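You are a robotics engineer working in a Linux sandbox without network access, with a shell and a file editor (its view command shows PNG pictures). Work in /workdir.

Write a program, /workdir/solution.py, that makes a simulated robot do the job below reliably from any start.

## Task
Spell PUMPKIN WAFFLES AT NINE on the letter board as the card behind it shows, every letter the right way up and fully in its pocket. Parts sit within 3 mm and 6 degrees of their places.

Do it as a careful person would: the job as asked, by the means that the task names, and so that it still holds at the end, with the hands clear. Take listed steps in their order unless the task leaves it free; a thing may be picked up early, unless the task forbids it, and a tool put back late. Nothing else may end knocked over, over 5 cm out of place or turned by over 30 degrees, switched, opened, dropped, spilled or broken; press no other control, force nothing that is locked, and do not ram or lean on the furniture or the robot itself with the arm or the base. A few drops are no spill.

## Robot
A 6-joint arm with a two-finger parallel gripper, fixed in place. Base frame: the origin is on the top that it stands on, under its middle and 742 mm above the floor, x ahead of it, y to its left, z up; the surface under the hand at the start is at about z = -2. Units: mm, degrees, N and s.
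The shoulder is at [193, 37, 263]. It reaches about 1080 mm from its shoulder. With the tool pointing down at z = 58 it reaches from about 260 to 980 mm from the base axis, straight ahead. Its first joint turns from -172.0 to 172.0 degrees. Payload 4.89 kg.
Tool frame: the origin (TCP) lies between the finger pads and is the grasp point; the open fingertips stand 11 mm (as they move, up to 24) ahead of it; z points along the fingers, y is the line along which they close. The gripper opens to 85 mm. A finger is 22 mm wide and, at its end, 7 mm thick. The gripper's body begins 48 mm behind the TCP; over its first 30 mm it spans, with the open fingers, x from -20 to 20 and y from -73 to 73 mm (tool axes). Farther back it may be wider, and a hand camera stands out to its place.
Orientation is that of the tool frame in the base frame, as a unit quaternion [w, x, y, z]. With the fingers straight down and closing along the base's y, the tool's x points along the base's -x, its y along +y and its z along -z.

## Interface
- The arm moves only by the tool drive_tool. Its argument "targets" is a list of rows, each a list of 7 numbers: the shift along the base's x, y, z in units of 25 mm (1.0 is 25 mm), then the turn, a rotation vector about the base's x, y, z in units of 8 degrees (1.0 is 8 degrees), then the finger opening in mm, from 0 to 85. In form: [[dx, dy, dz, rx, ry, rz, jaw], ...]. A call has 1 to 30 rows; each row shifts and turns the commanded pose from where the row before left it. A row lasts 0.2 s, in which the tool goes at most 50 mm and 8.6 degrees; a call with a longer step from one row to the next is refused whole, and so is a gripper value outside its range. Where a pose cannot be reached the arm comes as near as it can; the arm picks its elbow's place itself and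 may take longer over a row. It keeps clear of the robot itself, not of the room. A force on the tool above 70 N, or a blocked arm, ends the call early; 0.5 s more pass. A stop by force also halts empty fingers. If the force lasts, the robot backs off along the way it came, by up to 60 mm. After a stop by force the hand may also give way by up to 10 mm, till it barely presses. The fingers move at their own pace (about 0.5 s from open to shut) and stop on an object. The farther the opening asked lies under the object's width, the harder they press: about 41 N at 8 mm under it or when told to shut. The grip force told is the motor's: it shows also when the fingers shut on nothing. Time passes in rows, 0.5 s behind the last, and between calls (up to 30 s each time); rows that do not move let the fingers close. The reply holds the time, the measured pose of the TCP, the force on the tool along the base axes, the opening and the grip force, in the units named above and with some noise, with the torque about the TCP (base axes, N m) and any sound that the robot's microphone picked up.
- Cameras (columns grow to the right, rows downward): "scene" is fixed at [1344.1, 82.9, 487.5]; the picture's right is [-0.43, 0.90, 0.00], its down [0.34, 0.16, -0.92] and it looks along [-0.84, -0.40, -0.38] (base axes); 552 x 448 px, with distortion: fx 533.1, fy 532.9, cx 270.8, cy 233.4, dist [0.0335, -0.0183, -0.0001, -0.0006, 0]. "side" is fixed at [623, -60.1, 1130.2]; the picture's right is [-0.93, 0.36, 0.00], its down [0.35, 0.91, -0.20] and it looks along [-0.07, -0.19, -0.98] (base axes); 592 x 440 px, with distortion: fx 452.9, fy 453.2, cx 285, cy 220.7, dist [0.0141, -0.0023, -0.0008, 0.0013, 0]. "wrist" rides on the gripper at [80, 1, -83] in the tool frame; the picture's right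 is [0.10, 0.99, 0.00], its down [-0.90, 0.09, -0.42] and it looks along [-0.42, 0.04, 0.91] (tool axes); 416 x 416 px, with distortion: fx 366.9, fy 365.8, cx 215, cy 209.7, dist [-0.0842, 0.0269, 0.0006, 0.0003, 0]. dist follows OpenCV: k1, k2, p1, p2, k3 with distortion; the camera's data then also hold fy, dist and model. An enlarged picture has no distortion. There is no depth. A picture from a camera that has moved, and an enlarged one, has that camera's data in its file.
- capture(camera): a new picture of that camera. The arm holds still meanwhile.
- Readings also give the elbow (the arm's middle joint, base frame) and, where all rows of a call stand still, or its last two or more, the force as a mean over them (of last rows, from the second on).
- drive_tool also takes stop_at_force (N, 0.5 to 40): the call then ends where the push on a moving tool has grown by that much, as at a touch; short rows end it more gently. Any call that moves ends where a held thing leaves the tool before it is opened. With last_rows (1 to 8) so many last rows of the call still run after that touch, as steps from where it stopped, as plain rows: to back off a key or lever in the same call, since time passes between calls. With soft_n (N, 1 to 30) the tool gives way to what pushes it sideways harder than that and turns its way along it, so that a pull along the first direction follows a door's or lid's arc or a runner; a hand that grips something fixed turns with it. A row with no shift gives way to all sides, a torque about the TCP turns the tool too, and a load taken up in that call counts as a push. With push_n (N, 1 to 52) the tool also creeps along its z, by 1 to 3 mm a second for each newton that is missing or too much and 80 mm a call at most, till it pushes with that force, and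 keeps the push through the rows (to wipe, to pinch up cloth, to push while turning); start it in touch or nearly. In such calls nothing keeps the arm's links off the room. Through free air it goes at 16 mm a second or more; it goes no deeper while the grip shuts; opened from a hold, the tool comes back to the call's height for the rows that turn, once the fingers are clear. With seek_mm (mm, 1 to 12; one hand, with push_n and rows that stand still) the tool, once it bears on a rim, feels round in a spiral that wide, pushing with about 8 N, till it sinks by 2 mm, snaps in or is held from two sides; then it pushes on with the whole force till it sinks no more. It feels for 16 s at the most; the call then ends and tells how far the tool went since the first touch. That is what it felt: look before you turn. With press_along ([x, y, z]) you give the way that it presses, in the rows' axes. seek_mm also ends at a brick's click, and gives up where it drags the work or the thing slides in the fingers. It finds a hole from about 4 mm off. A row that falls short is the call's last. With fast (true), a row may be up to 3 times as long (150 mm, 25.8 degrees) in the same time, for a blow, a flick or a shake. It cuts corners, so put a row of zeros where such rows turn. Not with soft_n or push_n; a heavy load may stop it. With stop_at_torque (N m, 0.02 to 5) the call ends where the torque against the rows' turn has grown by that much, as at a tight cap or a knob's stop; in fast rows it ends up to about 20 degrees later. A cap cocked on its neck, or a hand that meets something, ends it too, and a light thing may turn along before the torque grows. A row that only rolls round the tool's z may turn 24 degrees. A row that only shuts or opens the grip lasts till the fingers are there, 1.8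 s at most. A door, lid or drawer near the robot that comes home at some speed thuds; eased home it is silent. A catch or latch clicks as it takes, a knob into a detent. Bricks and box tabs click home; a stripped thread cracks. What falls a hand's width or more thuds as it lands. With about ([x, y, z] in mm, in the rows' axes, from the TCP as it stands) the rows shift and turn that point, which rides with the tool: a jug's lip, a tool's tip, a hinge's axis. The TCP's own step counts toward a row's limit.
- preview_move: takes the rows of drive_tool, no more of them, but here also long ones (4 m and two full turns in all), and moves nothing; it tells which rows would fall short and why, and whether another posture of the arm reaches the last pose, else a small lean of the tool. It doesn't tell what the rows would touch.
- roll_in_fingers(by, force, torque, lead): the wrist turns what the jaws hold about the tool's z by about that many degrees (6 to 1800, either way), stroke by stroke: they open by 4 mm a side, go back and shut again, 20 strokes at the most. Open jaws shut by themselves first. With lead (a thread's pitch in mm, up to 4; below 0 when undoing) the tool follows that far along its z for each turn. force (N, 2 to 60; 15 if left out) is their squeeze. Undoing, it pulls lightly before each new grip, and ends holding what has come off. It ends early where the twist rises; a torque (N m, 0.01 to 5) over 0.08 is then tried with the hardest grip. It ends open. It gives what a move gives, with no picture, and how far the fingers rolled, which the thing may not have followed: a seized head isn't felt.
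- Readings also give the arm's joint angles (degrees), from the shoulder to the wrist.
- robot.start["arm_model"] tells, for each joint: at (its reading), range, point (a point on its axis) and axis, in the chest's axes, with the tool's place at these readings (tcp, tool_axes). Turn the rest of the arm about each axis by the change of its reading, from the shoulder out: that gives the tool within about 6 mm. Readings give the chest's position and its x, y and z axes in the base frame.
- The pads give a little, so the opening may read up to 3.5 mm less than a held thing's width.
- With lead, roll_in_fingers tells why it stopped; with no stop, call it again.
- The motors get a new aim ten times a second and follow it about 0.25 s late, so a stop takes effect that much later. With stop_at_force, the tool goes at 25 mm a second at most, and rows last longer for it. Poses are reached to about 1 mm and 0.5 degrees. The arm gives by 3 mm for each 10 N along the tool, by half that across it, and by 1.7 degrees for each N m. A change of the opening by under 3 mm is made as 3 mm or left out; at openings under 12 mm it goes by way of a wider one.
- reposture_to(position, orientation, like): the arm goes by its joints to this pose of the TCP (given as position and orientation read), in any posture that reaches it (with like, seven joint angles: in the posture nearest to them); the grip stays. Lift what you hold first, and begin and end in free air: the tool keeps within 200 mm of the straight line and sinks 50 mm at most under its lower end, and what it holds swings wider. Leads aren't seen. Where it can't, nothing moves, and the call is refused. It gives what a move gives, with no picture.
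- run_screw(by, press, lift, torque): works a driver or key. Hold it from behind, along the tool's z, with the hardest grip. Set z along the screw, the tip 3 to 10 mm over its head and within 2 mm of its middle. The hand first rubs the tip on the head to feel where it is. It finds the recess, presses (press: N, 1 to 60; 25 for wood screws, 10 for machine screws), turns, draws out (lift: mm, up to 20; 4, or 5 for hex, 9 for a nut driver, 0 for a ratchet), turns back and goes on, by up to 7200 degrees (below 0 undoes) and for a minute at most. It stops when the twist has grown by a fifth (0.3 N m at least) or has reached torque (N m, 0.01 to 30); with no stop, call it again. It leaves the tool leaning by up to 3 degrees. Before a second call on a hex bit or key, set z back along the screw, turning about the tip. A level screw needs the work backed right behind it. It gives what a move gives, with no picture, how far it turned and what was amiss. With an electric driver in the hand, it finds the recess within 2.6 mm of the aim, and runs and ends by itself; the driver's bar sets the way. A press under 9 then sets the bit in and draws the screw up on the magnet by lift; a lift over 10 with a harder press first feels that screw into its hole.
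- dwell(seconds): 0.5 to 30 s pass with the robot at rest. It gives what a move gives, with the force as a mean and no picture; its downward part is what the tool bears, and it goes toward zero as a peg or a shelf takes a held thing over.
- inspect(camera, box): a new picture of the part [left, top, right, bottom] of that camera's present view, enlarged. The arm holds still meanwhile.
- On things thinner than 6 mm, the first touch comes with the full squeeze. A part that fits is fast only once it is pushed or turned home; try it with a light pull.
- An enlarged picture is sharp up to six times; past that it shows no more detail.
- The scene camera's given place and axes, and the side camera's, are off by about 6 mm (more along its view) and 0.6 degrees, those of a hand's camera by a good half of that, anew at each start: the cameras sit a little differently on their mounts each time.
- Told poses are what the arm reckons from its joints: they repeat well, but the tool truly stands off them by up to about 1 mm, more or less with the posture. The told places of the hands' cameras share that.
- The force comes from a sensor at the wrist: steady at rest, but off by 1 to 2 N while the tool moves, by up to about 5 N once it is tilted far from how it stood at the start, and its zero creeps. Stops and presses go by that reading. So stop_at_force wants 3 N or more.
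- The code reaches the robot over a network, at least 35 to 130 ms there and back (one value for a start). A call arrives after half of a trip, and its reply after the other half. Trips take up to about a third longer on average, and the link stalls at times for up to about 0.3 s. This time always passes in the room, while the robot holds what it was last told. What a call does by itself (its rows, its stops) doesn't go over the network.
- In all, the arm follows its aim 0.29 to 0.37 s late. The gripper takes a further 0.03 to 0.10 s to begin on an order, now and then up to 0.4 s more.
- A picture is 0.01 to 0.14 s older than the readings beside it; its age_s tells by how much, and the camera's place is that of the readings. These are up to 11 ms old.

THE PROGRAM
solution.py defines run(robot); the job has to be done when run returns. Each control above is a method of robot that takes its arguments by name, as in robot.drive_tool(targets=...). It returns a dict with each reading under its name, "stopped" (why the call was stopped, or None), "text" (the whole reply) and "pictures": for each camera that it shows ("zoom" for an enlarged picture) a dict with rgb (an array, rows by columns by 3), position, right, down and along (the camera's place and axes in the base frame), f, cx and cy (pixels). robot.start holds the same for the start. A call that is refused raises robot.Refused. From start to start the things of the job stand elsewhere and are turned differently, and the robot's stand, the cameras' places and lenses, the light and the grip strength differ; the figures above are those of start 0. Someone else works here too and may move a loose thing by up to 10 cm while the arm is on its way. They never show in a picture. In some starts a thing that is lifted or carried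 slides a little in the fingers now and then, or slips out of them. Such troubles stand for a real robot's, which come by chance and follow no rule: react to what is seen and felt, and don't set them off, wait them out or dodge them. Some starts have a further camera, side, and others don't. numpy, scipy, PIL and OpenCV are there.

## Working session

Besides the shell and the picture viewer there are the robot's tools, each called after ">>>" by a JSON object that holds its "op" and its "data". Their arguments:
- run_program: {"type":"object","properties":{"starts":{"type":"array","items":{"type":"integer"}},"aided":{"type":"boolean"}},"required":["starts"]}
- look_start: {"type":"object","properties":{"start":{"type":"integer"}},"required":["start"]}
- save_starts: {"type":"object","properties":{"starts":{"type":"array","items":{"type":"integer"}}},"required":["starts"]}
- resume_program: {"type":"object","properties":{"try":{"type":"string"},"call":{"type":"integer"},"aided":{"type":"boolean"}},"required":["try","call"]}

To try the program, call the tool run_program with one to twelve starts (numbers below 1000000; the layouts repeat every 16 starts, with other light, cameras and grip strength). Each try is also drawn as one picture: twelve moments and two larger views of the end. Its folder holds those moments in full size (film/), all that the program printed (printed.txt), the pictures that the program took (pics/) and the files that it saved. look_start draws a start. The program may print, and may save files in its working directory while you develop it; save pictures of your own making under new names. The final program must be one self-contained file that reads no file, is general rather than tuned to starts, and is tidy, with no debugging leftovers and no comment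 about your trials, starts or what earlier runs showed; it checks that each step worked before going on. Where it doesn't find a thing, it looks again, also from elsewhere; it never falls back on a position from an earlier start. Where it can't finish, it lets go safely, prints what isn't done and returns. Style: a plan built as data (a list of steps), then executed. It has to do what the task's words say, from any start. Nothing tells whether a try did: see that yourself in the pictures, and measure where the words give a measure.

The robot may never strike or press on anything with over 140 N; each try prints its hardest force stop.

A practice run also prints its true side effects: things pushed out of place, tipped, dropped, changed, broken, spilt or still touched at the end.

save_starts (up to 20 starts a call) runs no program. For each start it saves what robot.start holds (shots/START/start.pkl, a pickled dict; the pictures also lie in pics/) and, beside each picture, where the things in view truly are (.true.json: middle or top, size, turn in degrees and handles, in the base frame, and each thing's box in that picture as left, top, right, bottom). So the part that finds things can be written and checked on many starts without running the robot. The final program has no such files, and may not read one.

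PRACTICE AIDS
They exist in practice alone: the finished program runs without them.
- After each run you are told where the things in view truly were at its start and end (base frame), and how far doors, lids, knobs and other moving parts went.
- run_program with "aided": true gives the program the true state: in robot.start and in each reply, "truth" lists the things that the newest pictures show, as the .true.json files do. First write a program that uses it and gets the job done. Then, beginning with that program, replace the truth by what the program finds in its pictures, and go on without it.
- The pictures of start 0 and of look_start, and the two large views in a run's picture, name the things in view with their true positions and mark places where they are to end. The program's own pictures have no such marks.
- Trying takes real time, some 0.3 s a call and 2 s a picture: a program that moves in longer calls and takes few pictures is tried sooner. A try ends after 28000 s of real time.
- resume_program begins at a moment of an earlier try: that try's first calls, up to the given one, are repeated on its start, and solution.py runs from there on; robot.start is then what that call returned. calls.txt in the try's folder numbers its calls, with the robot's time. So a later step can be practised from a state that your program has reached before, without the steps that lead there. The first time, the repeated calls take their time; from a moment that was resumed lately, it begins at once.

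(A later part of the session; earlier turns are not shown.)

```bash
cd /workdir && cat src/p3_arm.py && sed -n '1,330p' src/p4_job.py
```

```text
# ------------------------------------------------------------------ the robot's shape

SHOULDER = np.array([60.0, 0.0, 263.0])     # where the first two joint axes meet
UPPER_ARM, FOREARM = 425.0, 392.0
WRIST_SIDE, WRIST_LINK, HAND = 134.0, 100.0, 242.0
DOWN = turn(y=180)
STAND = [box(np.eye(4), (-120, -215, 65), (150, 135, 100)),
         box(np.eye(4), (-110, -100, 0), (110, 100, 65)),
         box(np.eye(4), (-10, -70, 100), (130, 70, 330)),
         box(np.eye(4), (-130, -205, 100), (-50, -125, 1200))]


def fingertip(jaw):
    """How far the fingertips stand ahead of the TCP at an opening."""
    return np.interp(jaw, (0, 20, 40, 50, 60, 70, 85), (23.8, 24, 22.3, 20.6, 18.7, 16.1, 11))


def hand_balls(jaw):
    """Balls (x, y, z, radius) that cover the hand and its camera, in the tool frame."""
    pad, tip = jaw / 2, fingertip(jaw)
    finger = [*((x, pad + 3.5, tip - 3.7, 4.2) for x in (-7.5, -2.5, 2.5, 7.5)),
              *((x, pad + 6.5, tip - back, 7.3) for x in (-4.5, 4.5) for back in (12, 22)),
              (0, pad + 9, tip - 35, 14), (0, pad + 13, tip - 52, 23),
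              (0, pad / 2 + 25, tip - 74, 27), (0, 40, -78, 31)]
    body = [(0, 0, -80, 38), (0, 0, -115, 45), (0, 0, -155, 45), (0, 0, -195, 48),
            (0, 0, -HAND, 60), (88, 0, -97, 28), (55, 0, -110, 26),
            (-44, 0, -100, 24), (-44, 0, -125, 24)]
    return np.vstack([finger, np.multiply(finger, (1, -1, 1, 1)), body])


def finger_boxes(tool, jaw):
    pad, tip = jaw / 2, fingertip(jaw)
    parts = [((-12, pad - 1, tip + 1), (12, pad + 15, tip - 42)),
             ((-21, pad - 4, tip - 36), (21, pad + 38, -80))]
    return [box(tool, np.multiply(low, (1, side, 1)), np.multiply(high, (1, side, 1)))
            for low, high in parts for side in (-1, 1)]


def posture(poses):
    """Coordinates that follow the joints: azimuth, span, TCP height, pitch, roll and spin."""
    x, y, _ = (place(poses) - HAND * poses[:, :3, 2] - SHOULDER).T
    span = np.sqrt(np.maximum(x * x + y * y - WRIST_SIDE ** 2, 0))
    azimuth = (np.degrees(np.arctan2(y, x) - np.arctan2(WRIST_SIDE, span)) + 180) % 360 - 180
    axes = (turn(z=-azimuth) @ poses @ DOWN)[:, :3, :3]
    return np.c_[azimuth, span, poses[:, 2, 3],
                 Rotation.from_matrix(axes).as_euler("YXZ", degrees=True)]


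def posed(postures):
    azimuth, span, height = postures[:, :3].T
    axes = Rotation.from_euler("YXZ", postures[:, 3:], degrees=True).as_matrix()
    poses = (shift(*SHOULDER) @ turn(z=azimuth) @ shift(span, WRIST_SIDE) @ frame(axes=axes)
             @ DOWN @ shift(z=HAND))
    poses[:, 2, 3] = height
    return poses


def skeleton(poses):
    """Which poses the arm reaches, and balls that cover its links there."""
    azimuth, span, _, pitch, roll, spin = posture(poses).T
    ahead = span - WRIST_LINK * np.cos(np.radians(pitch))
    above = (poses[:, 2, 3] - HAND * poses[:, 2, 2] - SHOULDER[2]
             + WRIST_LINK * np.sin(np.radians(pitch)))
    stretch = np.hypot(ahead, above)
    bend = (UPPER_ARM ** 2 + stretch ** 2 - FOREARM ** 2) / (2 * UPPER_ARM * stretch)
    rise = np.arctan2(above, ahead) + np.arccos(np.clip(bend, -1, 1))
    chest = shift(*SHOULDER) @ turn(z=azimuth)
    folded = norm(place(poses) - place(chest @ shift(y=WRIST_SIDE)), axis=1) < 175
    reached = ((160 < stretch) & (stretch < UPPER_ARM + FOREARM - 5) & (ahead > 120) & ~folded
               & (np.abs(azimuth) < 165) & (np.abs(spin) < 171) & (np.abs(roll) < 66))
    wrist = np.c_[ahead, 0 * ahead, above][:, None]
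    elbow = UPPER_ARM * np.c_[np.cos(rise), 0 * rise, np.sin(rise)][:, None]
    share, side, radii = np.array([(0, 134, 58), (0, 70, 50), (0, 7, 58), (0.18, 7, 48),
                                   (0.36, 7, 48), (0.54, 7, 48), (0.75, 7, 55), (1, 7, 75),
                                   (1, 138, 80)]).T
    centres = wrist + share[:, None] * (elbow - wrist) + np.outer(side, (0, 1, 0))
    return reached, apply(chest, centres), radii


def clearance(poses, balls, solids):
    """The least gap between the robot and the solids at each pose; negative out of reach."""
    reached, links, radii = skeleton(poses)
    centres = np.concatenate([apply(poses, balls[:, :3]), links], 1)[reached]
    radii = np.r_[balls[:, 3], radii]
    gaps = np.full(len(poses), -1000.0)
    gaps[reached] = np.min([(distance(solid, centres) - radii).min(1) for solid in solids], 0)
    return gaps


# ------------------------------------------------------------------ moving

def blend(start, end, shares):
    """Poses on the straight way between two poses."""
    steps = np.multiply.outer(shares, offset(start, end))
    return start @ shift(*steps.T[:3]) @ turn(*steps.T[3:])


def line(start, end, step):
    change = offset(start, end)
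    count = int(max(norm(change[:3]) / step, norm(change[3:]) / 4)) + 1
    return blend(start, end, np.arange(1, count + 1) / count)


def glide(start, end, pace=1.0):
    """Poses, a row apart, that lead evenly from one posture to another and ease in and out."""
    first, last = posture(np.array([start, end]))
    shares = np.linspace(0, 1, 25)
    poses = posed(first + np.outer(shares, last - first))
    turns = Rotation.from_matrix((inv(poses[:-1]) @ poses[1:])[:, :3, :3]).magnitude()
    rows = np.maximum(norm(np.diff(place(poses), axis=0), axis=1) / 42, np.degrees(turns) / 7.8)
    rows = np.r_[0, np.cumsum(rows / pace + 1e-6)]
    if rows[-1] < 0.01:
        return np.array([end])
    steps = np.r_[0.5, np.ones(int(rows[-1])), 0.5]
    shares = np.interp(np.cumsum(steps) / steps.sum() * rows[-1], rows, shares)
    return posed(first + np.outer(shares, last - first))


def plain_ways(start, goal, via):
    """Ways that rise, cross over (if need be by way of another pose) and sink."""
    def raised(pose, height):
        return shift(z=max(0, height - pose[2, 3])) @ pose

    middle = posture(via[None])
    middle[0, 5] = np.clip(posture(np.array([start, goal]))[:, 5].mean(), -160, 160)
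    for detour, height in product((False, True), (0, 110, 150, 200, 260, 330)):
        middle[0, 2] = max(height, 150)
        for first, last in ((1, 1), (1, 0), (0, 1), (0, 0))[:4 if height else 1]:
            corners = [start, raised(start, height * first), *posed(middle)[:detour],
                       raised(goal, height * last), goal]
            yield np.concatenate([glide(a, b) for a, b in zip(corners, corners[1:])
                                  if a is start or not np.allclose(a, b)])


def winding_way(start, goal, is_clear):
    """A slow way out of a tight place, found by growing random trees from both ends."""
    def joins(a, b):
        return is_clear(glide(a, b, 0.4))

    random = np.random.default_rng(0)
    trees = [[start]], [[goal]]
    for side in (0, 1) * 400:
        branch = trees[side][random.integers(len(trees[side]))]
        step = random.normal((0, 0, 30, 0, 0, 0), (5, 50, 50, 12, 8, 30))
        pose = posed(posture(branch[-1][None]) + step)[0]
        if joins(branch[-1], pose):
            trees[side].append([*branch, pose])
            other = trees[1 - side][random.integers(len(trees[1 - side]))]
            if joins(pose, other[-1]):
                corners = [*branch, pose, *other[::-1]][::-1 if side else 1]
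                legs = []
                while len(corners) > 1:
                    far = next(i for i in range(len(corners) - 1, 0, -1)
                               if i == 1 or joins(corners[0], corners[i]))
                    legs.append(glide(corners[0], corners[far], 0.4))
                    corners = corners[far:]
                return np.concatenate(legs)
    return None


def route(start, goal, via, balls, solids):
    """A short way that keeps well clear of the solids, or None."""
    ends = clearance(np.array([start, goal]), balls, solids)
    if ends[1] < -3:
        return None
    least = np.clip(ends.min() - 2, -60, 12)
    ways = []
    for way in plain_ways(start, goal, via):
        gaps = clearance(way, balls, solids)
        if gaps.min() > least:
            ways.append((len(way) + np.maximum(30 - gaps, 0).sum() / 4, way))
        if len(ways) > 5:
            break
    if ways:
        return min(ways, key=lambda entry: entry[0])[1]
    return winding_way(start, goal, lambda way: clearance(way, balls, solids).min() > least)


class Arm:
    """The robot's controls in terms of poses. `aim` follows the pose that was commanded."""

    def __init__(self, robot):
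        self.robot = robot
        self.mount = np.eye(4)      # the hand camera's true pose in its told frame
        self.read(robot.start)
        self.aim, self.jaw = self.pose, 85.0
        self.look()

    def read(self, reply):
        axes = Rotation.from_quat(np.roll(reply["orientation"], -1)).as_matrix()
        self.pose = frame(reply["position"], axes)
        self.width, self.stopped = reply["grip_width"], reply.get("stopped")

    def rows(self, poses):
        rows, at = [], self.aim
        for pose in poses:
            step = np.round(place(pose) - place(at), 1)
            twist = Rotation.from_matrix((pose @ inv(at))[:3, :3]).as_rotvec(degrees=True).round(1)
            at = frame(place(at) + step, (turn(*twist) @ at)[:3, :3])
            rows.append([*(step / 25).tolist(), *(twist / 8).tolist(), float(self.jaw)])
        return rows

    def drive(self, poses, **options):
        """Go through poses that are a row apart; tell whether nothing stopped the arm."""
        for part in np.array_split(np.array(poses), -(-len(poses) // 30)):
            self.read(self.robot.drive_tool(targets=self.rows(part), **options))
            if self.stopped:
                self.aim = self.stopped_on([self.aim, *part])
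                return False
            error = norm(offset(part[-1], self.pose))
            self.aim = blend(part[-1], self.pose, 0.2 if error < 3 else 1)
        return True

    def stopped_on(self, poses):
        """The commanded pose after a stop: on the rows' line if the reply says so."""
        if "row's line" not in self.stopped:
            return self.pose
        way = np.concatenate([blend(a, b, np.linspace(0, 1, 41)) for a, b in zip(poses, poses[1:])])
        return way[norm(place(way) - place(self.pose), axis=1).argmin()]

    def grip(self, jaw):
        self.jaw = jaw
        self.drive([self.aim, self.aim])

    def look(self):
        picture = self.robot.capture(camera="wrist")["pictures"]["wrist"]
        self.view = View(picture, self.mount, finger_boxes(self.pose, self.width))
        self.camera = inv(self.pose) @ self.view.pose
        return self.view

    def enlarge(self, point):
        """An enlarged picture of a tile at a point that the last picture showed."""
        pixel, half = self.view.project(point), 32 / self.view.grain(point)
        pixel = np.clip(pixel, half, self.view.size - 1 - half)
        part = np.r_[pixel - half, pixel + half].astype(int).tolist()
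        picture = self.robot.inspect(camera="wrist", box=part)["pictures"]["zoom"]
        return View(picture, self.mount, self.view.blinds)

    def effort(self, poses):
        """About how many rows it takes to get to each pose."""
        change = np.abs(posture(poses) - posture(self.aim[None]))
        return (change / (4, 42, 42, 8, 8, 8)).max(1)
# ------------------------------------------------------------------ what is where

class Scene:
    """What is known about the table and the things on it."""

    def __init__(self):
        self.level = 0.0
        self.board = self.card = self.wall = None
        self.loose = []             # tiles that lie about
        self.filled = set()         # slots that hold their tile
        self.ground = []            # points known to be on the table
        self.whites = []            # the colour of tiles, as the hand camera saw it
        self.unfound = Counter()    # letters that a whole search did not turn up

    def board_solids(self):
        return [box(self.board, (*-BOARD, -30), (*BOARD, 0)),
                box(upright(self.board, self.level), (-BOARD[0], 0, 0), (*BOARD, 48))]

    def card_solids(self):
        return [] if self.card is None else [
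            box(self.card, (-150, -90, -6), (150, 121, 0)),
            box(upright(self.card, self.level), (-120, -54, 0), (120, 90, 12))]

    def wall_solids(self):
        """The wall and its rail."""
        return [] if self.wall is None else [box(self.wall, (-3000, -8, -900), (3000, 500, 2000)),
                                             box(self.wall, (-3000, -26, 200), (3000, 500, 300))]

    def furniture(self):
        return [*STAND, *self.card_solids(), *self.board_solids()]

    def tiles(self):
        return ([tile.solid for tile in self.loose]
                + [(self.board @ seat(slot), TILE) for slot in self.filled])

    def bounds(self, top):
        """The robot's stand, the card, the wall, and the table as if it were `top` higher."""
        return [*grown([*STAND, *self.card_solids(), *self.wall_solids()], 3),
                box(shift(z=self.level), (-3000, -3000, -300), (3000, 3000, top))]

    def obstacles(self):
        """What a travelling hand keeps away from, wherever the tiles may lie."""
        solids = self.bounds(2 * TILE[2])
        if self.board is not None:
            solids += [*self.board_solids(), box(self.board, (-132, -89, 0), (132, 89, 12))]
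        return solids + [tile.solid for tile in self.loose if not self.lies_flat(tile)]

    def surroundings(self, point):
        """What a hand that works at a point must not touch."""
        tiles = [solid for solid in self.tiles() if norm(place(solid[0]) - point) < 200]
        sides = [(pose, half + (3, 3, 0)) for pose, half in self.board_solids()]
        return [*self.bounds(0), *sides, *tiles]

    def lies_flat(self, tile):
        """Whether a tile lies on the table with its letter up."""
        return tile.pose[2, 2] > 0.995 and tile.pose[2, 3] < self.level + TILE[2] + 3

    def sits_in(self, slot, tile):
        error = offset(self.board @ seat(slot), tile.pose)
        return (tile.letter == slot.letter and tile.score > LEGIBLE and error[2] < 2.7
                and (np.abs(error) < (2.2, 2.2, 4, 4.5, 4.5, 3)).all())

    def shows_seated(self, view, slot):
        """Whether a picture shows the slot's letter upright and fully in its pocket."""
        others = [(self.board @ seat(other), TILE) for other in self.filled - {slot}]
        tile = fit_tile(view, slot.letter, self.board @ seat(slot), (2,) * 6, (2, 1.2, 0.7, 0.7),
                        grown([*self.board_solids(), *others], 1))
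        return self.sits_in(slot, tile)

    def lacking(self, letters):
        """Which tiles for the open slots with these letters have yet to be found."""
        wanted = Counter(slot.letter for slot in LETTERED
                         if slot.letter in letters and slot not in self.filled)
        return wanted - Counter(tile.letter for tile in self.loose) - self.unfound

    def note(self, view, hiding=()):
        """Bring the tiles that lie flat up to date with a picture."""
        plane = shift(z=self.level + 2 * TILE[2])
        solids = [*self.furniture(), *self.wall_solids(), *hiding]
        found = []
        for pixels in ink_blots(view, view.eye[2] - plane[2, 3]):
            spot = view.onto(pixels.mean(0), plane)
            fresh = all(norm(spot[0] - place(tile.pose)) > 22 for tile in found)
            if fresh and view.shows(spot, solids)[0]:
                found += filter(None, [read_blot(view, pixels, plane, LEVEL)])
        for tile in list(self.loose):
            twin = next((new for new in found if norm(place(new.pose) - place(tile.pose)) < 25),
                        None)
            if twin:
                found.remove(twin)
                if twin.grain < 1.2 * tile.grain or norm(place(twin.pose) - place(tile.pose)) > 6:
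                    vars(tile).update(vars(twin))
            elif (self.lies_flat(tile) and view.grain(place(tile.pose)) < 1.2
                  and view.shows(apply(tile.pose, FACE), solids).all()
                  and fit_tile(view, tile.letter, tile.pose, LEVEL).score < 0.7):
                self.loose.remove(tile)
        self.loose += found
        self.ground += [place(tile.pose)[:2] for tile in found]
        self.whites += [np.percentile(sample(view.rgb, view.project(apply(tile.pose, FACE))), 65, 0)
                        for tile in found]

    def patches(self, view):
        """Label what in a picture is as pale as a tile, but is none of the known things."""
        pixels = grid(*(np.arange(0, size, 2) for size in view.size[::-1]))[:, ::-1]
        on_board = view.onto(pixels, self.board)
        within = (np.abs(apply(inv(self.board), on_board)[:, :2]) < BOARD).all(1)
        points = np.where(within[:, None], on_board, view.onto(pixels, shift(z=self.level)))
        known = grown([*STAND, *self.card_solids(), *self.wall_solids(), *self.tiles()], 3)
        white = np.median(self.whites or [(200, 200, 200)], 0)
        labels = 2 * pale(view, np.median(view.grain(points)), white)[::2, ::2] - 1
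        labels *= (view.shows(points, known) & (view.grain(points) < 1.8)).reshape(labels.shape)
        return Patches(view, points.reshape(*labels.shape, 3), labels)

    def suspects(self, view):
        """Where a picture may show a tile that lies askew, even on top of seated ones."""
        spots = list(pale_spots(self.patches(view)))
        for slot in self.filled:
            pose = self.board @ seat(slot)
            if (view.shows(apply(pose, FACE), self.card_solids()).all()
                    and fit_tile(view, slot.letter, pose, LEVEL).score < 0.75):
                spots.append(place(pose @ shift(z=2 * TILE[2])))
        return self.near_ground(spots, 130)

    def near_ground(self, points, margin):
        """Those points that lie within a margin of the known part of the table."""
        hull = cv2.convexHull(np.float32(self.ground))
        near = [cv2.pointPolygonTest(hull, tuple(point[:2]), True) > -margin for point in points]
        return np.reshape(points, (-1, 3))[np.array(near, bool)]

    def table_cells(self):
        """Points at the height of a tile's face, all over the table within the arm's reach."""
        middle = apply(inv(self.wall), [place(self.board)])[0, 0]
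        cells = apply(self.wall, grid(middle + np.arange(-780, 781, 30), np.arange(-840, -40, 30),
                                      [2 * TILE[2]]))
        free = norm(cells - SHOULDER, axis=1) < 1160
        for height, solid in product((0, 25, 65), self.furniture()):
            free &= distance(solid, cells + (0, 0, height)) > 4
        return cells[free]

    def board_cells(self):
        return apply(self.board, grid(np.arange(-135, 136, 30), np.arange(-90, 91, 30),
                                      [2 * TILE[2]]))

    def free_spots(self, near):
        """Places on the table with room for a tile and the hand, the best first."""
        cells = self.near_ground(self.table_cells(), 0)
        solids = grown([*self.furniture(), *self.wall_solids()], 40) + self.tiles()
        room = np.min([distance(solid, cells) for solid in solids], 0)
        awkward = np.maximum(np.abs(norm((cells - SHOULDER)[:, :2], axis=1) - 560) - 190, 0)
        cost = np.maximum(65 - room, 0) * 10 + awkward * 4 + norm(cells - near, axis=1) / 4
        return cells[np.argsort(cost)[:16], :2]

    def rims(self):
        return rims([slot for slot in SLOTS if slot not in self.filled])

    def fit_board(self, view, guess, edges, spreads, reaches, hiding=()):
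        tiles = [(guess @ seat(slot), TILE) for slot in self.filled]
        return fit(view, view.grey, guess, lambda _: edges, spreads, reaches,
                   grown([*tiles, *hiding], 2))

    def spot_board(self, view, guess, spread, hiding=()):
        """Find the board in a picture, up to `spread` mm from a guess."""
        near = np.linspace(-spread, spread, 11)
        spots = grid(near, near, np.linspace(-30, 30, 9)) + (*place(guess)[:2], heading(guess))
        pose, _ = locate(view, board_pattern(self.filled), self.level, spots, hiding)
        pose = self.fit_board(view, pose, FRAME_EDGE, (20, 20, 0.1, 0.02, 0.02, 5), (18, 9),
                              hiding).pose
        return self.fit_board(view, pose, joined(FRAME_EDGE, self.rims()), FREE, (5, 3, 1.5, 1),
                              hiding)

    def track_board(self, view, edges, hiding=()):
        """Correct the board's pose by a close picture; tell whether it is still in its place."""
        result = self.fit_board(view, self.board, edges, (3, 3, 0.005, 0.001, 0.001, 0.1),
                                (3, 1.5, 1), hiding)
        steady = result.support > 0.4 and norm(offset(self.board, result.pose)) < 3
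        if steady:
            self.board = result.pose
        return steady


# ------------------------------------------------------------------ ways to hold a tile

PAD = 11.0          # half the width of a finger
HOVER = 65.0        # how far over its seat a tile is measured in the fingers
INSERTION_TRIES = [[(0, 0), (0, 0)],    # offsets from the pocket's middle, a list to each look
                   [(0, 0), (1, 0), (-1, 0), (0, 1), (0, -1)],
                   [(0, 0), (1, 1), (-1, -1), (1, -1), (-1, 1), (2, 0), (-2, 0)]]
CUBE_TURNS = frame(axes=Rotation.create_group("O").as_matrix().round())

# Rows of: the side from which the tile is pinched, the hand's tilt about the line that it closes
# along, its twist against the tile, its shift along the tile, the extra opening of the fingers,
# and how far they reach down the tile.
PINCHES = grid((0, 90, 180, 270), (-56, -48, -40, -30, -20, -10, 0, 10, 20, 30, 40, 48, 56),
               (-14, -7, 0, 7, 14), (-8, -4, 0, 4, 8), (9, 16), (7, 9.5, 16))
Grasp = namedtuple("Grasp", "pose held width jaw up cost")


def resting(pose):
    """A tile's frame, turned so that z comes out of its uppermost face."""
    frames = pose @ CUBE_TURNS
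    return frames[frames[:, 2, 2].argmax()]


def half_sizes(frames, tile_pose):
    return np.abs((inv(frames) @ tile_pose)[..., :3, :3]) @ TILE


def way_out(poses, up=(0, 0, 1)):
    """The poses that lead from a grasp up past the neighbours and back to where it is viewed."""
    lifted = frame(np.multiply(up, 22)) @ poses
    return [lifted, lifted @ shift(z=-42)]


def room_for(poses, up, width, jaw, solids, others):
    """The least gap as the hand comes in open, shuts on a tile and leaves again."""
    lifted, back = way_out(poses, up)
    opened = [clearance(stage, hand_balls(jaw), solids)
              for stage in (poses, (poses + lifted) / 2, lifted, back)]
    return np.min([*opened, clearance(poses, hand_balls(width), others)], 0)


def layings(held):
    """The ways to lay a held tile flat by tilting the hand about the line that it closes along.

    Gives the tool's poses over a point of the table, and their worth: how far the lettered face
    then points up, or -9 if the hand would meet the table.
    """
    axes = held[:, None] @ CUBE_TURNS
    axes = np.take_along_axis(axes, np.argsort(-axes[..., 1, 1])[:, :4, None, None], 1)
    tools = shift(z=half_sizes(axes, held[:, None])[..., 2]) @ inv(axes)
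    balls = hand_balls(2 * TILE[1])
    lowest = (apply(tools, balls[:, :3])[..., 2] - balls[:, 3]).min(-1)
    clear = (tools[..., 2, 2] < -0.53) & (lowest > 1)
    return tools, np.where(clear, (tools @ held[:, None])[..., 2, 2], -9)


def fits_pocket(scene, slot, held, slack=0):
    """Whether the hand can lower a tile, held in each of these ways, into its pocket."""
    seated = scene.board @ seat(slot)
    tools = inv(held)
    tips = tools[:, 2, 3] + tools[:, 2, 2] * fingertip(2 * TILE[1]) - PAD * np.abs(tools[:, 2, 0])
    able = (np.abs(tools[:, 1, 1]) > 0.996) & (tools[:, 2, 2] < -0.91) & (tips > slack / 3 - 4)
    for aside, lift in product({-slack, slack}, (4, HOVER)):
        able[able] &= clearance(seated @ shift(aside, 0, lift) @ tools[able], hand_balls(48),
                                scene.bounds(0)) > 0
    return able


def best_grasp(scene, arm, tile, slot, failed):
    """The plainest way to pinch a tile: one that leads straight into its pocket, if any."""
    side, tilt, twist, slide, gap, overlap = PINCHES.T
    rest = resting(tile.pose)
    half = half_sizes(rest @ turn(z=side), tile.pose)
    width, lean = 2 * half[:, 1].round(), np.sin(np.radians(tilt))
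    depth = np.minimum(overlap, 2 * half[:, 2] - PAD * np.abs(lean) - 4)
    pinch = (shift(slide - PAD * lean, 0, half[:, 2] - depth) @ DOWN @ turn(y=tilt)
             @ shift(z=-fingertip(width)))
    poses = rest @ turn(z=side + twist) @ pinch
    held = inv(rest @ turn(z=side) @ pinch) @ tile.pose
    plain = (np.abs(tilt) <= 20) & (twist == 0) & (overlap < 10)
    plain[plain] = fits_pocket(scene, slot, held[plain], slack=6)
    cost = (10 * ~plain + 30 * (1 - layings(held)[1].max(1)) + 3 * (tilt != 0) + np.abs(tilt) / 12
            + (tilt < 0) + 6 * (twist != 0) + np.abs(twist) / 3 + np.abs(slide) / 4
            + 1.5 * (gap < 16) + 2 * (overlap < 9) + 2 * (overlap < 10) + arm.effort(poses) / 30)
    for pose in failed:
        cost += 8 * (np.abs(poses - pose) < (0.2, 0.2, 0.2, 9)).all((1, 2))
    solids = scene.surroundings(place(tile.pose))
    others = [solid for solid in solids if solid[0] is not tile.pose]
    order = np.argsort(cost)
    order = order[(cost[order] < 120) & skeleton(poses[order])[0]]
    best = Grasp(None, None, 0, 0, rest[:3, 2], np.inf)
    for start in range(0, len(order), 60):
        batch = order[start:start + 60]
        if cost[batch[0]] >= best.cost:
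            break
        for size, extra in set(zip(width[batch], gap[batch])):
            part = batch[(width[batch] == size) & (gap[batch] == extra)]
            room = room_for(poses[part], best.up, size, size + extra, solids, others)
            total = np.where(room > 0.5, cost[part] + np.maximum(3.5 - room, 0), np.inf)
            if total.min() < best.cost:
                i = part[total.argmin()]
                best = Grasp(poses[i], held[i], size, size + extra, best.up, total.min())
    return best


# ------------------------------------------------------------------ the job

class Job:
    def __init__(self, robot):
        self.robot, self.arm, self.scene = robot, Arm(robot), Scene()
        self.hub = self.arm.pose    # a place in the open, by way of which the hand may go
        self.held = None            # the tile in the fingers, with its pose in the tool frame
        self.failed = []            # grasps that came to nothing
        self.depth_errors = [0.5]   # how much too high the camera saw held tiles, as touch told

    # -------------------------------------------------------------- moving and looking

    def load(self):
        return [(self.arm.pose @ self.held.pose, TILE)] if self.held else []

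    def balls(self):
        balls = hand_balls(max(self.arm.jaw, self.arm.width))
        if self.held:
            centres = apply(self.held.pose, grid((-8, 8), (-12, 0, 12), [0]))
            balls = np.vstack([balls, np.c_[centres, np.full(6, 11)]])
        return balls

    def drive(self, poses, **options):
        """Move, and notice if the held tile has gone."""
        arm = self.arm
        arrived = arm.drive(poses, **options)
        if self.held and arm.width < arm.jaw + 5:
            letter, self.held = self.held.letter, None
            rise = line(arm.aim, shift(z=20) @ arm.aim @ shift(z=-30), 12)
            if clearance(rise[-1:], self.balls(), self.scene.obstacles())[0] > 5:
                arm.drive(rise)
            raise Setback(f"the {letter} slipped out of the fingers")
        return arrived

    def follow(self, corners, step, **options):
        """Go in straight lines from corner to corner."""
        legs = zip([self.arm.aim, *corners], corners)
        return self.drive(np.concatenate([line(a, b, step) for a, b in legs]), **options)

    def head_for(self, goals):
        """Go toward the first of these poses that a clear way leads to; tell if there was one."""
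        balls, solids = self.balls(), self.scene.obstacles()
        for goal in goals[:8]:
            way = route(self.arm.aim, goal, self.hub, balls, solids)
            if way is not None:
```

```bash
cd /workdir && sed -n '331,840p' src/p4_job.py
```

```text
                if not self.drive(way):
                    raise Setback(f"the arm was stopped: {self.arm.stopped}")
                return True
        return False

    def travel(self, goal):
        if not self.head_for([goal]):
            raise Setback("there is no clear way")
        if norm(offset(goal, self.arm.pose)) > 6:
            raise Setback("the arm fell short")

    def viewpoints(self, target, reach, pitches, rolls=(0,)):
        """Clear tool poses from which the camera looks at a point from that far away."""
        yaw, pitch, roll = grid(np.arange(0, 360, 30), pitches, rolls).T
        sight = apply(self.arm.camera, [(0, -0.08 * reach, reach)])[0]
        poses = frame(target) @ turn(z=yaw) @ DOWN @ turn(roll, pitch) @ shift(*-sight)
        return poses[clearance(poses, hand_balls(85), self.scene.obstacles()) > 25]

    def look_from(self, poses):
        """Take a picture from the first of these poses that the arm can get to."""
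        if not self.held:
            self.arm.jaw = 85.0
        if not self.head_for(poses):
            raise Setback("there is no place to look from")
        return self.arm.look()

    def look_at(self, target, reach, pitches=(0, 25)):
        poses = self.viewpoints(target, reach, pitches)
        return self.look_from(poses[np.argsort(self.arm.effort(poses))])

    # -------------------------------------------------------------- getting to know the table

    def overviews(self):
        """Pictures that may show the board: from the fixed cameras, then from all round."""
        for name in ("scene", "side"):
            if name in self.robot.start["pictures"]:
                yield View(self.robot.capture(camera=name)["pictures"][name])
        high = posture(self.arm.pose[None])
        for spin in (-135, -45, 45, 135):
            high[0, 2:] = 400, 0, 0, spin
            yield self.look_from(posed(high))
        yield View(self.robot.capture(camera="scene")["pictures"]["scene"])

    def find_board(self):
        scene = self.scene
        spots = grid(np.arange(100, 900, 25), np.arange(-800, 800, 25), np.arange(0, 360, 15))
        spots = spots[np.abs(norm(spots[:, :2] - SHOULDER[:2], axis=1) - 570) < 300]
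        for overview in self.overviews():
            guess, score = locate(overview, board_pattern(), scene.level, spots)
            if score > 0.7:
                view = self.look_at(place(guess), 400, [0])
                best = max((scene.spot_board(view, guess @ turn(z=angle), 70)
                            for angle in (0, 180)), key=lambda result: result.support)
                if best.support > 0.7:
                    scene.board = best.pose
                    self.hub = frame(place(best.pose)) @ DOWN
                    return
        raise Setback("the board is not to be seen")

    def look_across(self, facing, angle, height):
        """Look out from over the board, at an angle to the y axis of a frame."""
        over = shift(*place(self.scene.board)[:2], self.scene.level + height)
        return self.look_from([over @ turn(z=heading(facing) + angle + 90 + slack) @ shift(x=-30)
                               @ DOWN @ turn(y=-25) for slack in (0, 12, -12, 24, -24)])

    def find_card(self):
        scene = self.scene
        angle, side, back = grid(heading(scene.board) + np.arange(-72, 73, 6),
                                 np.arange(-180, 181, 12), np.arange(200, 420, 10)).T
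        poses = frame(place(scene.board)) @ turn(z=angle) @ shift(side, back)
        spots = np.c_[place(poses)[:, :2], angle]
        for angle, height in ((0, 310), (35, 310), (-35, 310), (65, 350), (-65, 350), (0, 380)):
            view = self.look_across(scene.board, angle, height)
            pose, score = locate(view, card_pattern(), scene.level, spots)
            if score > 0.62 and view.shows(place(pose)[None])[0]:
                scene.card = pose
                return
        raise Setback("the card is not to be seen behind the board")

    def find_wall(self):
        """Find the wall behind the card; if it doesn't show, keep in front of the card's back."""
        scene, views = self.scene, []
        for angles in ((-35, 35), (-55, 55)):
            views += [self.look_across(scene.card, angle, 310) for angle in angles]
            wall, score = locate_wall(views, scene.level, scene.card, scene.furniture())
            if score > 0.04:
                scene.wall = wall
                return
        scene.wall = upright(scene.card, scene.level) @ shift(y=100)

    def calibrate_camera(self):
        """Measure the camera's mount and the table's height on views of the board."""
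        scene, arm, sightings = self.scene, self.arm, []
        side = np.sign(posture(arm.pose[None])[0, 5]) or 1
        for spin, pitch, roll, reach in ((150, 25, 0, 330), (105, 0, 22, 280), (60, -15, 0, 330),
                                         (15, 30, 0, 240), (-30, 5, -22, 330), (-75, -12, 0, 260),
                                         (-120, 30, 15, 330), (-160, 0, -18, 240)):
            poses = self.viewpoints(place(scene.board), reach, [pitch], [roll])
            if len(poses):
                view = self.look_from(poses[np.argsort(abs(posture(poses)[:, 5] - side * spin))])
                result = scene.spot_board(view, scene.board, 30)
                if result.support > 0.6:
                    result = scene.fit_board(view, result.pose, scene.rims(), FREE, (1.5, 1))
                    sightings.append((view, result.traces))
        if len(sightings) < 5:
            raise Setback("too few pictures show the board")
        board, mount, error = calibrate(sightings, scene.board, arm.mount)
        if error > 0.6:
            raise Setback("the pictures of the board don't agree")
        scene.board, scene.level, arm.mount = board, board[2, 3] - BOARD_HEIGHT, mount
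        scene.ground += list(apply(board, np.c_[rectangle(BOARD), np.zeros(4)])[:, :2])

    def refind_board(self):
        """Find the board again after it has been moved."""
        scene = self.scene
        for reach in (420, 480, 380):
            view = self.look_at(place(scene.board), reach)
            result = scene.spot_board(view, scene.board, 130, self.load())
            if result.support > 0.6:
                pose = upright(result.pose, scene.board[2, 3])
                scene.board = pose @ inv(upright(scene.board, scene.board[2, 3])) @ scene.board
                scene.board = scene.fit_board(view, scene.board, joined(FRAME_EDGE, scene.rims()),
                                              LEVEL, (3, 1.5), self.load()).pose
                return
        raise Setback("the board is not to be seen")

    # -------------------------------------------------------------- finding tiles

    def covered(self, pose, cells, grain):
        """Which cells the camera shows well, with the tool at a pose."""
        view, camera = self.arm.view, pose @ self.arm.camera
        rays = cells - place(camera)
        good = (view.inside(view.project(cells, camera), 22 / grain)
                & (norm(rays, axis=1) < grain * view.focal[0]) & (unit(rays)[:, 2] < -0.62))
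        solids = grown(finger_boxes(pose, 85), 5) + grown(self.scene.furniture(), 3)
        good[good] = ~hidden(solids, place(camera), cells[good])
        return good

    def sweep(self, cells, centre, grain):
        """Pictures that cover the cells with that grain, outward from a point."""
        reach = 0.74 * grain * self.arm.view.focal[0]
        while len(cells):
            index = (norm(cells - centre, axis=1)
                     + 0.3 * norm(cells - place(self.arm.pose), axis=1)).argmin()
            near = cells[norm(cells - cells[index], axis=1) < 190 * grain]
            poses = np.concatenate([self.viewpoints(target, reach, (-15, 0, 25, 45))
                                    for target in (cells[index], near.mean(0))])
            shown = np.array([self.covered(pose, cells, grain) for pose in poses], bool)
            shown = shown.reshape(len(poses), len(cells))
            worth = shown.sum(1) * shown[:, index] / (1 + self.arm.effort(poses) / 60)
            self.arm.jaw = 85.0
            done = norm(cells - cells[index], axis=1) < 45
            if self.head_for(poses[np.argsort(-worth)[:np.count_nonzero(worth)]]):
                done = self.covered(self.arm.pose, cells, grain)
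                done[index] = True
                yield self.arm.look()
            cells = cells[~done]

    def circle(self, point):
        """Close pictures of a point, each from another side."""
        poses = self.viewpoints(point, 240, (-12, 0, 25, 45, 60), (-20, 0, 20))
        eyes = place(poses @ self.arm.camera)
        free = [not hidden(self.scene.furniture(), eye, point[None])[0] for eye in eyes]
        poses, bearings = poses[free], unit(eyes - point)[free]
        novelty = np.ones(len(poses))
        for _ in range(min(len(poses), 4)):
            merit = novelty - self.arm.effort(poses) / 100 - np.abs(bearings[:, 2] - 0.8)
            view = self.look_from(poses[np.argsort(-merit)])
            novelty = np.minimum(novelty, norm(bearings - unit(view.eye - point), axis=1))
            yield view

    def examine(self, point, letter):
        """Look at a point from all round, and note the tile there, however it lies."""
        scene, views, signs = self.scene, [], 0
        for view in self.circle(point):
            views.append(view)
            known = list(scene.loose)
            scene.note(view)
            for tile in scene.loose:
                if tile not in known and norm(place(tile.pose) - point) < 30:
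                    return tile
            signs += any(norm(spot - point) < 50 for spot in scene.suspects(view))
            if len(views) == 2 and not signs:
                break
        if len(views) < 3:
            return None
        pose, fill = fit_block([scene.patches(view) for view in views], point)
        if fill < 0.55:
            return None
        tile = read_block(views, pose, letter)
        homes = [slot for slot in LETTERED if scene.sits_in(slot, tile)]
        if homes:
            scene.filled.update(homes)
            return None
        scene.loose.append(tile)
        return tile

    def search(self, letters, centre):
        """Look outward from a point, and ever closer, until the tiles with these letters show."""
        scene = self.scene
        for grain, margin in ((1.45, np.inf), (1.0, 200)):
            cells = np.vstack([scene.table_cells(), scene.board_cells()])
            views, examined = self.sweep(scene.near_ground(cells, margin), centre, grain), []
            while scene.lacking(letters):
                view = next(views, None)
                if view is None:
                    break
                scene.note(view)
                if grain > 1 and len(scene.lacking(letters)) != 1:
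                    continue
                for spot in sorted(scene.suspects(view), key=lambda spot: norm(spot - centre)):
                    if scene.lacking(letters) and all(norm(spot - old) > 25 for old in examined):
                        examined.append(spot)
                        self.examine(spot, min(scene.lacking(letters)))
        scene.unfound += scene.lacking(letters)

    def find_tiles(self):
        self.search("".join(TEXT), place(self.scene.board))

    # -------------------------------------------------------------- handling tiles

    def review(self, tile):
        """Measure a tile again from close by. If it is not as it was, give what is there now."""
        scene, view = self.scene, self.arm.look()
        if scene.lies_flat(tile):
            tile.grain = np.inf
            scene.note(view)
            if tile.grain == np.inf:
                scene.loose = [other for other in scene.loose if other is not tile]
                if scene.lacking(tile.letter):
                    return self.examine(place(tile.pose), tile.letter)
                return None
        if tile.letter in REVERSIBLE:
            tile.pose = right_way_up(self.arm.enlarge(place(tile.pose)), tile)
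        return tile

    def approach(self, slot):
        """Bring the hand over a tile for the slot, and give that tile and the way to grasp it."""
        scene, arm = self.scene, self.arm
        centre, viewed = place(arm.pose), None
        for _ in range(10):
            self.search(slot.letter, centre)
            if slot in scene.filled:
                return None, None
            options = [(tile, best_grasp(scene, arm, tile, slot, self.failed))
                       for tile in scene.loose if tile.letter == slot.letter]
            if not options:
                raise Setback("its tile is not found")
            tile, grasp = min(options, key=lambda option: option[1].cost - (option[0] is viewed)
                              - 200 * (not scene.lies_flat(option[0])))
            centre = place(tile.pose)
            if not scene.lies_flat(tile) and tile is not viewed:
                scene.loose.remove(tile)
                viewed = self.examine(centre, tile.letter)
                continue
            if grasp.pose is None:
                raise Setback("its tile can't be reached")
            back, arm.jaw = way_out(grasp.pose, grasp.up)[1], grasp.jaw
            if tile is viewed and norm(offset(back, arm.pose).reshape(2, 3), axis=1).max() < 16:
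                return tile, grasp
            self.failed.append(grasp.pose)
            self.travel(back)
            self.failed.pop()
            viewed = self.review(tile)
        raise Setback("its tile is not where it was seen")

    def take(self, tile, grasp):
        """Pinch a tile and lift it."""
        arm = self.arm
        lifted, back = way_out(grasp.pose, grasp.up)
        self.follow([back, lifted], 14)
        if self.follow([grasp.pose], 5, stop_at_force=7):
            arm.grip(grasp.width - 14)
            if -4 < arm.width - grasp.width < 8:
                squared = arm.width < grasp.width + 1.2
                pose = grasp.pose @ grasp.held if squared else tile.pose
                self.scene.loose.remove(tile)
                self.held = replace(tile, pose=inv(arm.pose) @ pose)
                self.follow([lifted, back], 12)
                return
            arm.grip(grasp.jaw)
        self.failed.append(grasp.pose)
        self.follow([lifted, back], 14)
        raise Setback("the fingers did not get hold of its tile")

    def measure_held(self, view):
        """Measure how the tile sits in the fingers, where it may have slid and turned."""
        held, tool = self.held, self.arm.pose
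        if (view.eye - place(tool @ held.pose)) @ (tool @ held.pose)[:3, 2] < 20:
            return False
        spreads = np.r_[5, 5, 5, 0.1 + 3 * np.abs(held.pose[1, :3])]
        seen = fit_tile(view, held.letter, tool @ held.pose, spreads, (2, 1.2, 0.7, 0.7))
        if seen.score < 0.9 or seen.support < 0.9:
            x, z, angle = grid(np.arange(-14, 14.1, 2), np.arange(-6, 12.1, 2),
                               np.arange(-48, 49, 8)).T
            trials = (tool @ shift(x, 0, z) @ frame(place(held.pose)) @ turn(y=angle)
                      @ frame(axes=held.pose[:3, :3]))
            image = blur(view.grey, 0.9 / view.grain(place(tool)))
            scores = likeness(sample(image, view.project(apply(trials, FACE))),
                              FONT[held.letter].soft)
            fits = [fit_tile(view, held.letter, trials[i], spreads, (3, 2, 1.2, 0.7, 0.7))
                    for i in np.argsort(-scores)[:5]]
            seen = max([seen, *fits], key=lambda tile: tile.score + tile.support)
        if seen.score < 0.8:
            return False
        ray = place(inv(tool) @ seen.pose) - place(self.arm.camera)
        held.pose = frame(ray / ray[2] * np.median(self.depth_errors)) @ inv(tool) @ seen.pose
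        held.support = seen.support
        return True

    def let_go(self, gap):
        self.held = None
        self.arm.grip(self.arm.width + gap)

    def laying(self, spots):
        """A spot, and the tool's pose that lays the held tile there with its letter most upward."""
        scene, arm, held = self.scene, self.arm, self.held
        slot = max(LETTERED, key=lambda slot: (slot.letter == held.letter, slot not in scene.filled))

        def trouble(pose):
            laid = replace(held, pose=pose @ held.pose)
            return best_grasp(scene, arm, laid, slot, []).cost + arm.effort(pose[None])[0] / 3

        (tools,), (worth,) = layings(held.pose[None])
        for tool, spot in product(tools[np.argsort(0.1 * tools[:, 2, 2] - worth)], spots):
            middle = np.r_[spot, scene.level + TILE[2]]
            if all(distance(solid, middle) > 30 for solid in scene.tiles()):
                poses = shift(*spot, scene.level) @ turn(z=np.arange(0, 360, 30)) @ tool
                solids = scene.surroundings(middle)
                poses = poses[room_for(shift(z=4) @ poses, (0, 0, 1), arm.width, arm.width + 14,
                                       solids, solids) > 2]
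                if len(poses):
                    return spot, min(poses, key=trouble)
        raise Setback("there is no free spot for the tile")

    def lower(self, goal):
        """Lower the held tile until it touches, at about this pose of the tool, and let go."""
        self.follow([shift(z=-8) @ goal], 3, stop_at_force=4)
        self.scene.loose.append(replace(self.held, pose=goal @ self.held.pose, grain=np.inf))
        self.let_go(14)
        self.follow(way_out(self.arm.aim), 14)

    def set_down(self):
        """Lay the held tile, if any, on a free spot, after a look at that spot."""
        scene, arm, viewed = self.scene, self.arm, []
        for _ in range(6):
            if not self.held:
                return
            spot, goal = self.laying([*viewed, *scene.free_spots(place(arm.pose))])
            lifted, back = way_out(goal)
            if viewed and arm.effort(back[None])[0] < 1.5:
                self.follow([back, lifted], 12)
                self.lower(goal)
                return
            self.travel(back)
            view = arm.look()
            self.measure_held(view)
            scene.note(view, grown(self.load(), 3))
            viewed = [spot]
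        raise Setback("there is no free spot for the tile")

    def over(self, slot, height, aside=(0, 0)):
        """The tool's pose that holds the tile so high over its seat."""
        return self.scene.board @ seat(slot) @ shift(*aside, height) @ inv(self.held.pose)

    def ready_for(self, slot):
        """Whether the fingers hold the slot's letter in a way that fits its pocket."""
        return (self.held.letter == slot.letter and self.arm.width < 2 * TILE[1] + 1.2
                and fits_pocket(self.scene, slot, self.held.pose[None])[0])

    def sink(self, slot, offsets, feel):
        """Lower the tile at one offset after another until it enters the pocket; tell if it did.

        It ends just over the pocket's floor or, if it is to feel for it, in light touch with it.
        """
        over = partial(self.over, slot)
        self.follow([over(HOVER - 25), over(26)], 14)
        for aside in offsets:
            if not self.follow([over(POCKET_DEPTH + 3, aside)], 4, stop_at_force=6):
                break
            touched = not self.follow([over(-6 if feel else 0.4, aside)], 2, stop_at_force=6)
            height = offset(self.scene.board @ seat(slot), self.arm.pose @ self.held.pose)[2]
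            if height > POCKET_DEPTH + 2 or (feel and not touched):
                break
            if height < POCKET_DEPTH / 2:
                if feel:
                    self.depth_errors.append(np.median(self.depth_errors) + height)
                return True
            self.follow([over(POCKET_DEPTH + 4, aside)], 4)
        self.follow([self.arm.aim @ shift(z=-12), over(HOVER)], 12)
        return False

    def insert(self, slot):
        """Put the held tile into its pocket and let go; tell whether that could be done."""
        scene, arm = self.scene, self.arm
        for offsets in INSERTION_TRIES:
            if not self.ready_for(slot):
                return False
            self.travel(self.over(slot, HOVER))
            view, expected = arm.look(), place(self.held.pose)
            if not (self.measure_held(view) and self.ready_for(slot)):
                return False
            doubtful = self.held.support < 0.85 or norm(place(self.held.pose) - expected) > 3
            if not scene.track_board(view, scene.rims(), self.load()):
                self.refind_board()
            elif self.sink(slot, offsets, doubtful or len(self.depth_errors) < 4):
                back = self.over(slot, HOVER)
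                self.let_go(9)
                self.follow([arm.aim @ shift(z=-15), back], 14)
                return True
        return False

    def confirm(self, slot, view):
        """Book a slot as filled or open, by a picture and, if that leaves doubt, by a second."""
        scene = self.scene
        scene.filled.add(slot)
        if not scene.shows_seated(view, slot):
            view = self.look_at(place(scene.board @ seat(slot)), 220)
            if not scene.shows_seated(view, slot):
                scene.filled.remove(slot)

    def fill(self, slot):
        """Put a tile with the slot's letter into its pocket."""
        for _ in range(8):
            if slot in self.scene.filled:
                return
            if not self.held:
                tile, grasp = self.approach(slot)
                if tile is None:
                    return
                self.take(tile, grasp)
            if self.insert(slot):
                self.confirm(slot, self.arm.look())
            else:
                self.set_down()
        if slot not in self.scene.filled:
            raise Setback("the tile would not go into its pocket")

    def check_board(self):
        """See that every tile that was put in still sits in its pocket."""
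        scene = self.scene
        self.set_down()
        for side, columns in ((-1, range(4)), (1, range(4, 7))):
            view = self.look_at(apply(scene.board, [(60 * side, 0, 0)])[0], 290, [25])
            if not scene.track_board(view, joined(FRAME_EDGE, scene.rims())):
                self.refind_board()
            for slot in [slot for slot in scene.filled if slot.column in columns]:
                self.confirm(slot, view)
        scene.unfound.clear()

    def withdraw(self):
        """Take the hand up and away; a tile that it still holds is lowered where it is."""
        if self.held:
            height = place(self.arm.pose @ self.held.pose)[2] - TILE[2] - self.scene.level
            self.lower(shift(z=-height) @ self.arm.pose)
        over = shift(z=250) @ self.hub @ turn(z=np.arange(0, 360, 30))
        if not self.head_for(over[np.argsort(self.arm.effort(over))]):
            raise Setback("there is no clear way")


# ------------------------------------------------------------------ the plan

Step = namedtuple("Step", "name action arguments")
PREPARATION = [
    Step("find the board", Job.find_board, ()),
    Step("find the card", Job.find_card, ()),
    Step("find the wall", Job.find_wall, ()),
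    Step("calibrate the hand camera", Job.calibrate_camera, ()),
    Step("measure the card", Job.find_card, ()),
    Step("measure the wall", Job.find_wall, ()),
    Step("find the tiles", Job.find_tiles, ()),
]
SPELLING = [Step(f"put {slot.letter} in row {slot.row + 1}, pocket {slot.column + 1}",
                 Job.fill, (slot,)) for slot in LETTERED]
CHECK = Step("check the board", Job.check_board, ())
FINISH = [Step("empty the hand", Job.set_down, ()), Step("clear the hand", Job.withdraw, ())]
ROUNDS, TRIES = 3, 3


def carry_out(job, step):
    """Do a step, trying again after a setback; tell whether it worked."""
    for _ in range(TRIES):
        try:
            step.action(job, *step.arguments)
            return True
        except (Setback, job.robot.Refused) as setback:
            print(f"Setback in '{step.name}': {setback}")
    return False


def run(robot):
    job = Job(robot)
    undone = [*SPELLING, CHECK]
    if all(carry_out(job, step) for step in PREPARATION):
        for _ in range(ROUNDS):
            for step in undone[:-1]:
                carry_out(job, step)
            checked = carry_out(job, CHECK)
            undone = [step for step in SPELLING if step.arguments[0] not in job.scene.filled]
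            if checked and not undone:
                break
            undone.append(CHECK)
    undone += [step for step in FINISH if not carry_out(job, step)]
    print("Not done: " + "; ".join(step.name for step in undone) if undone else "Done.")
```

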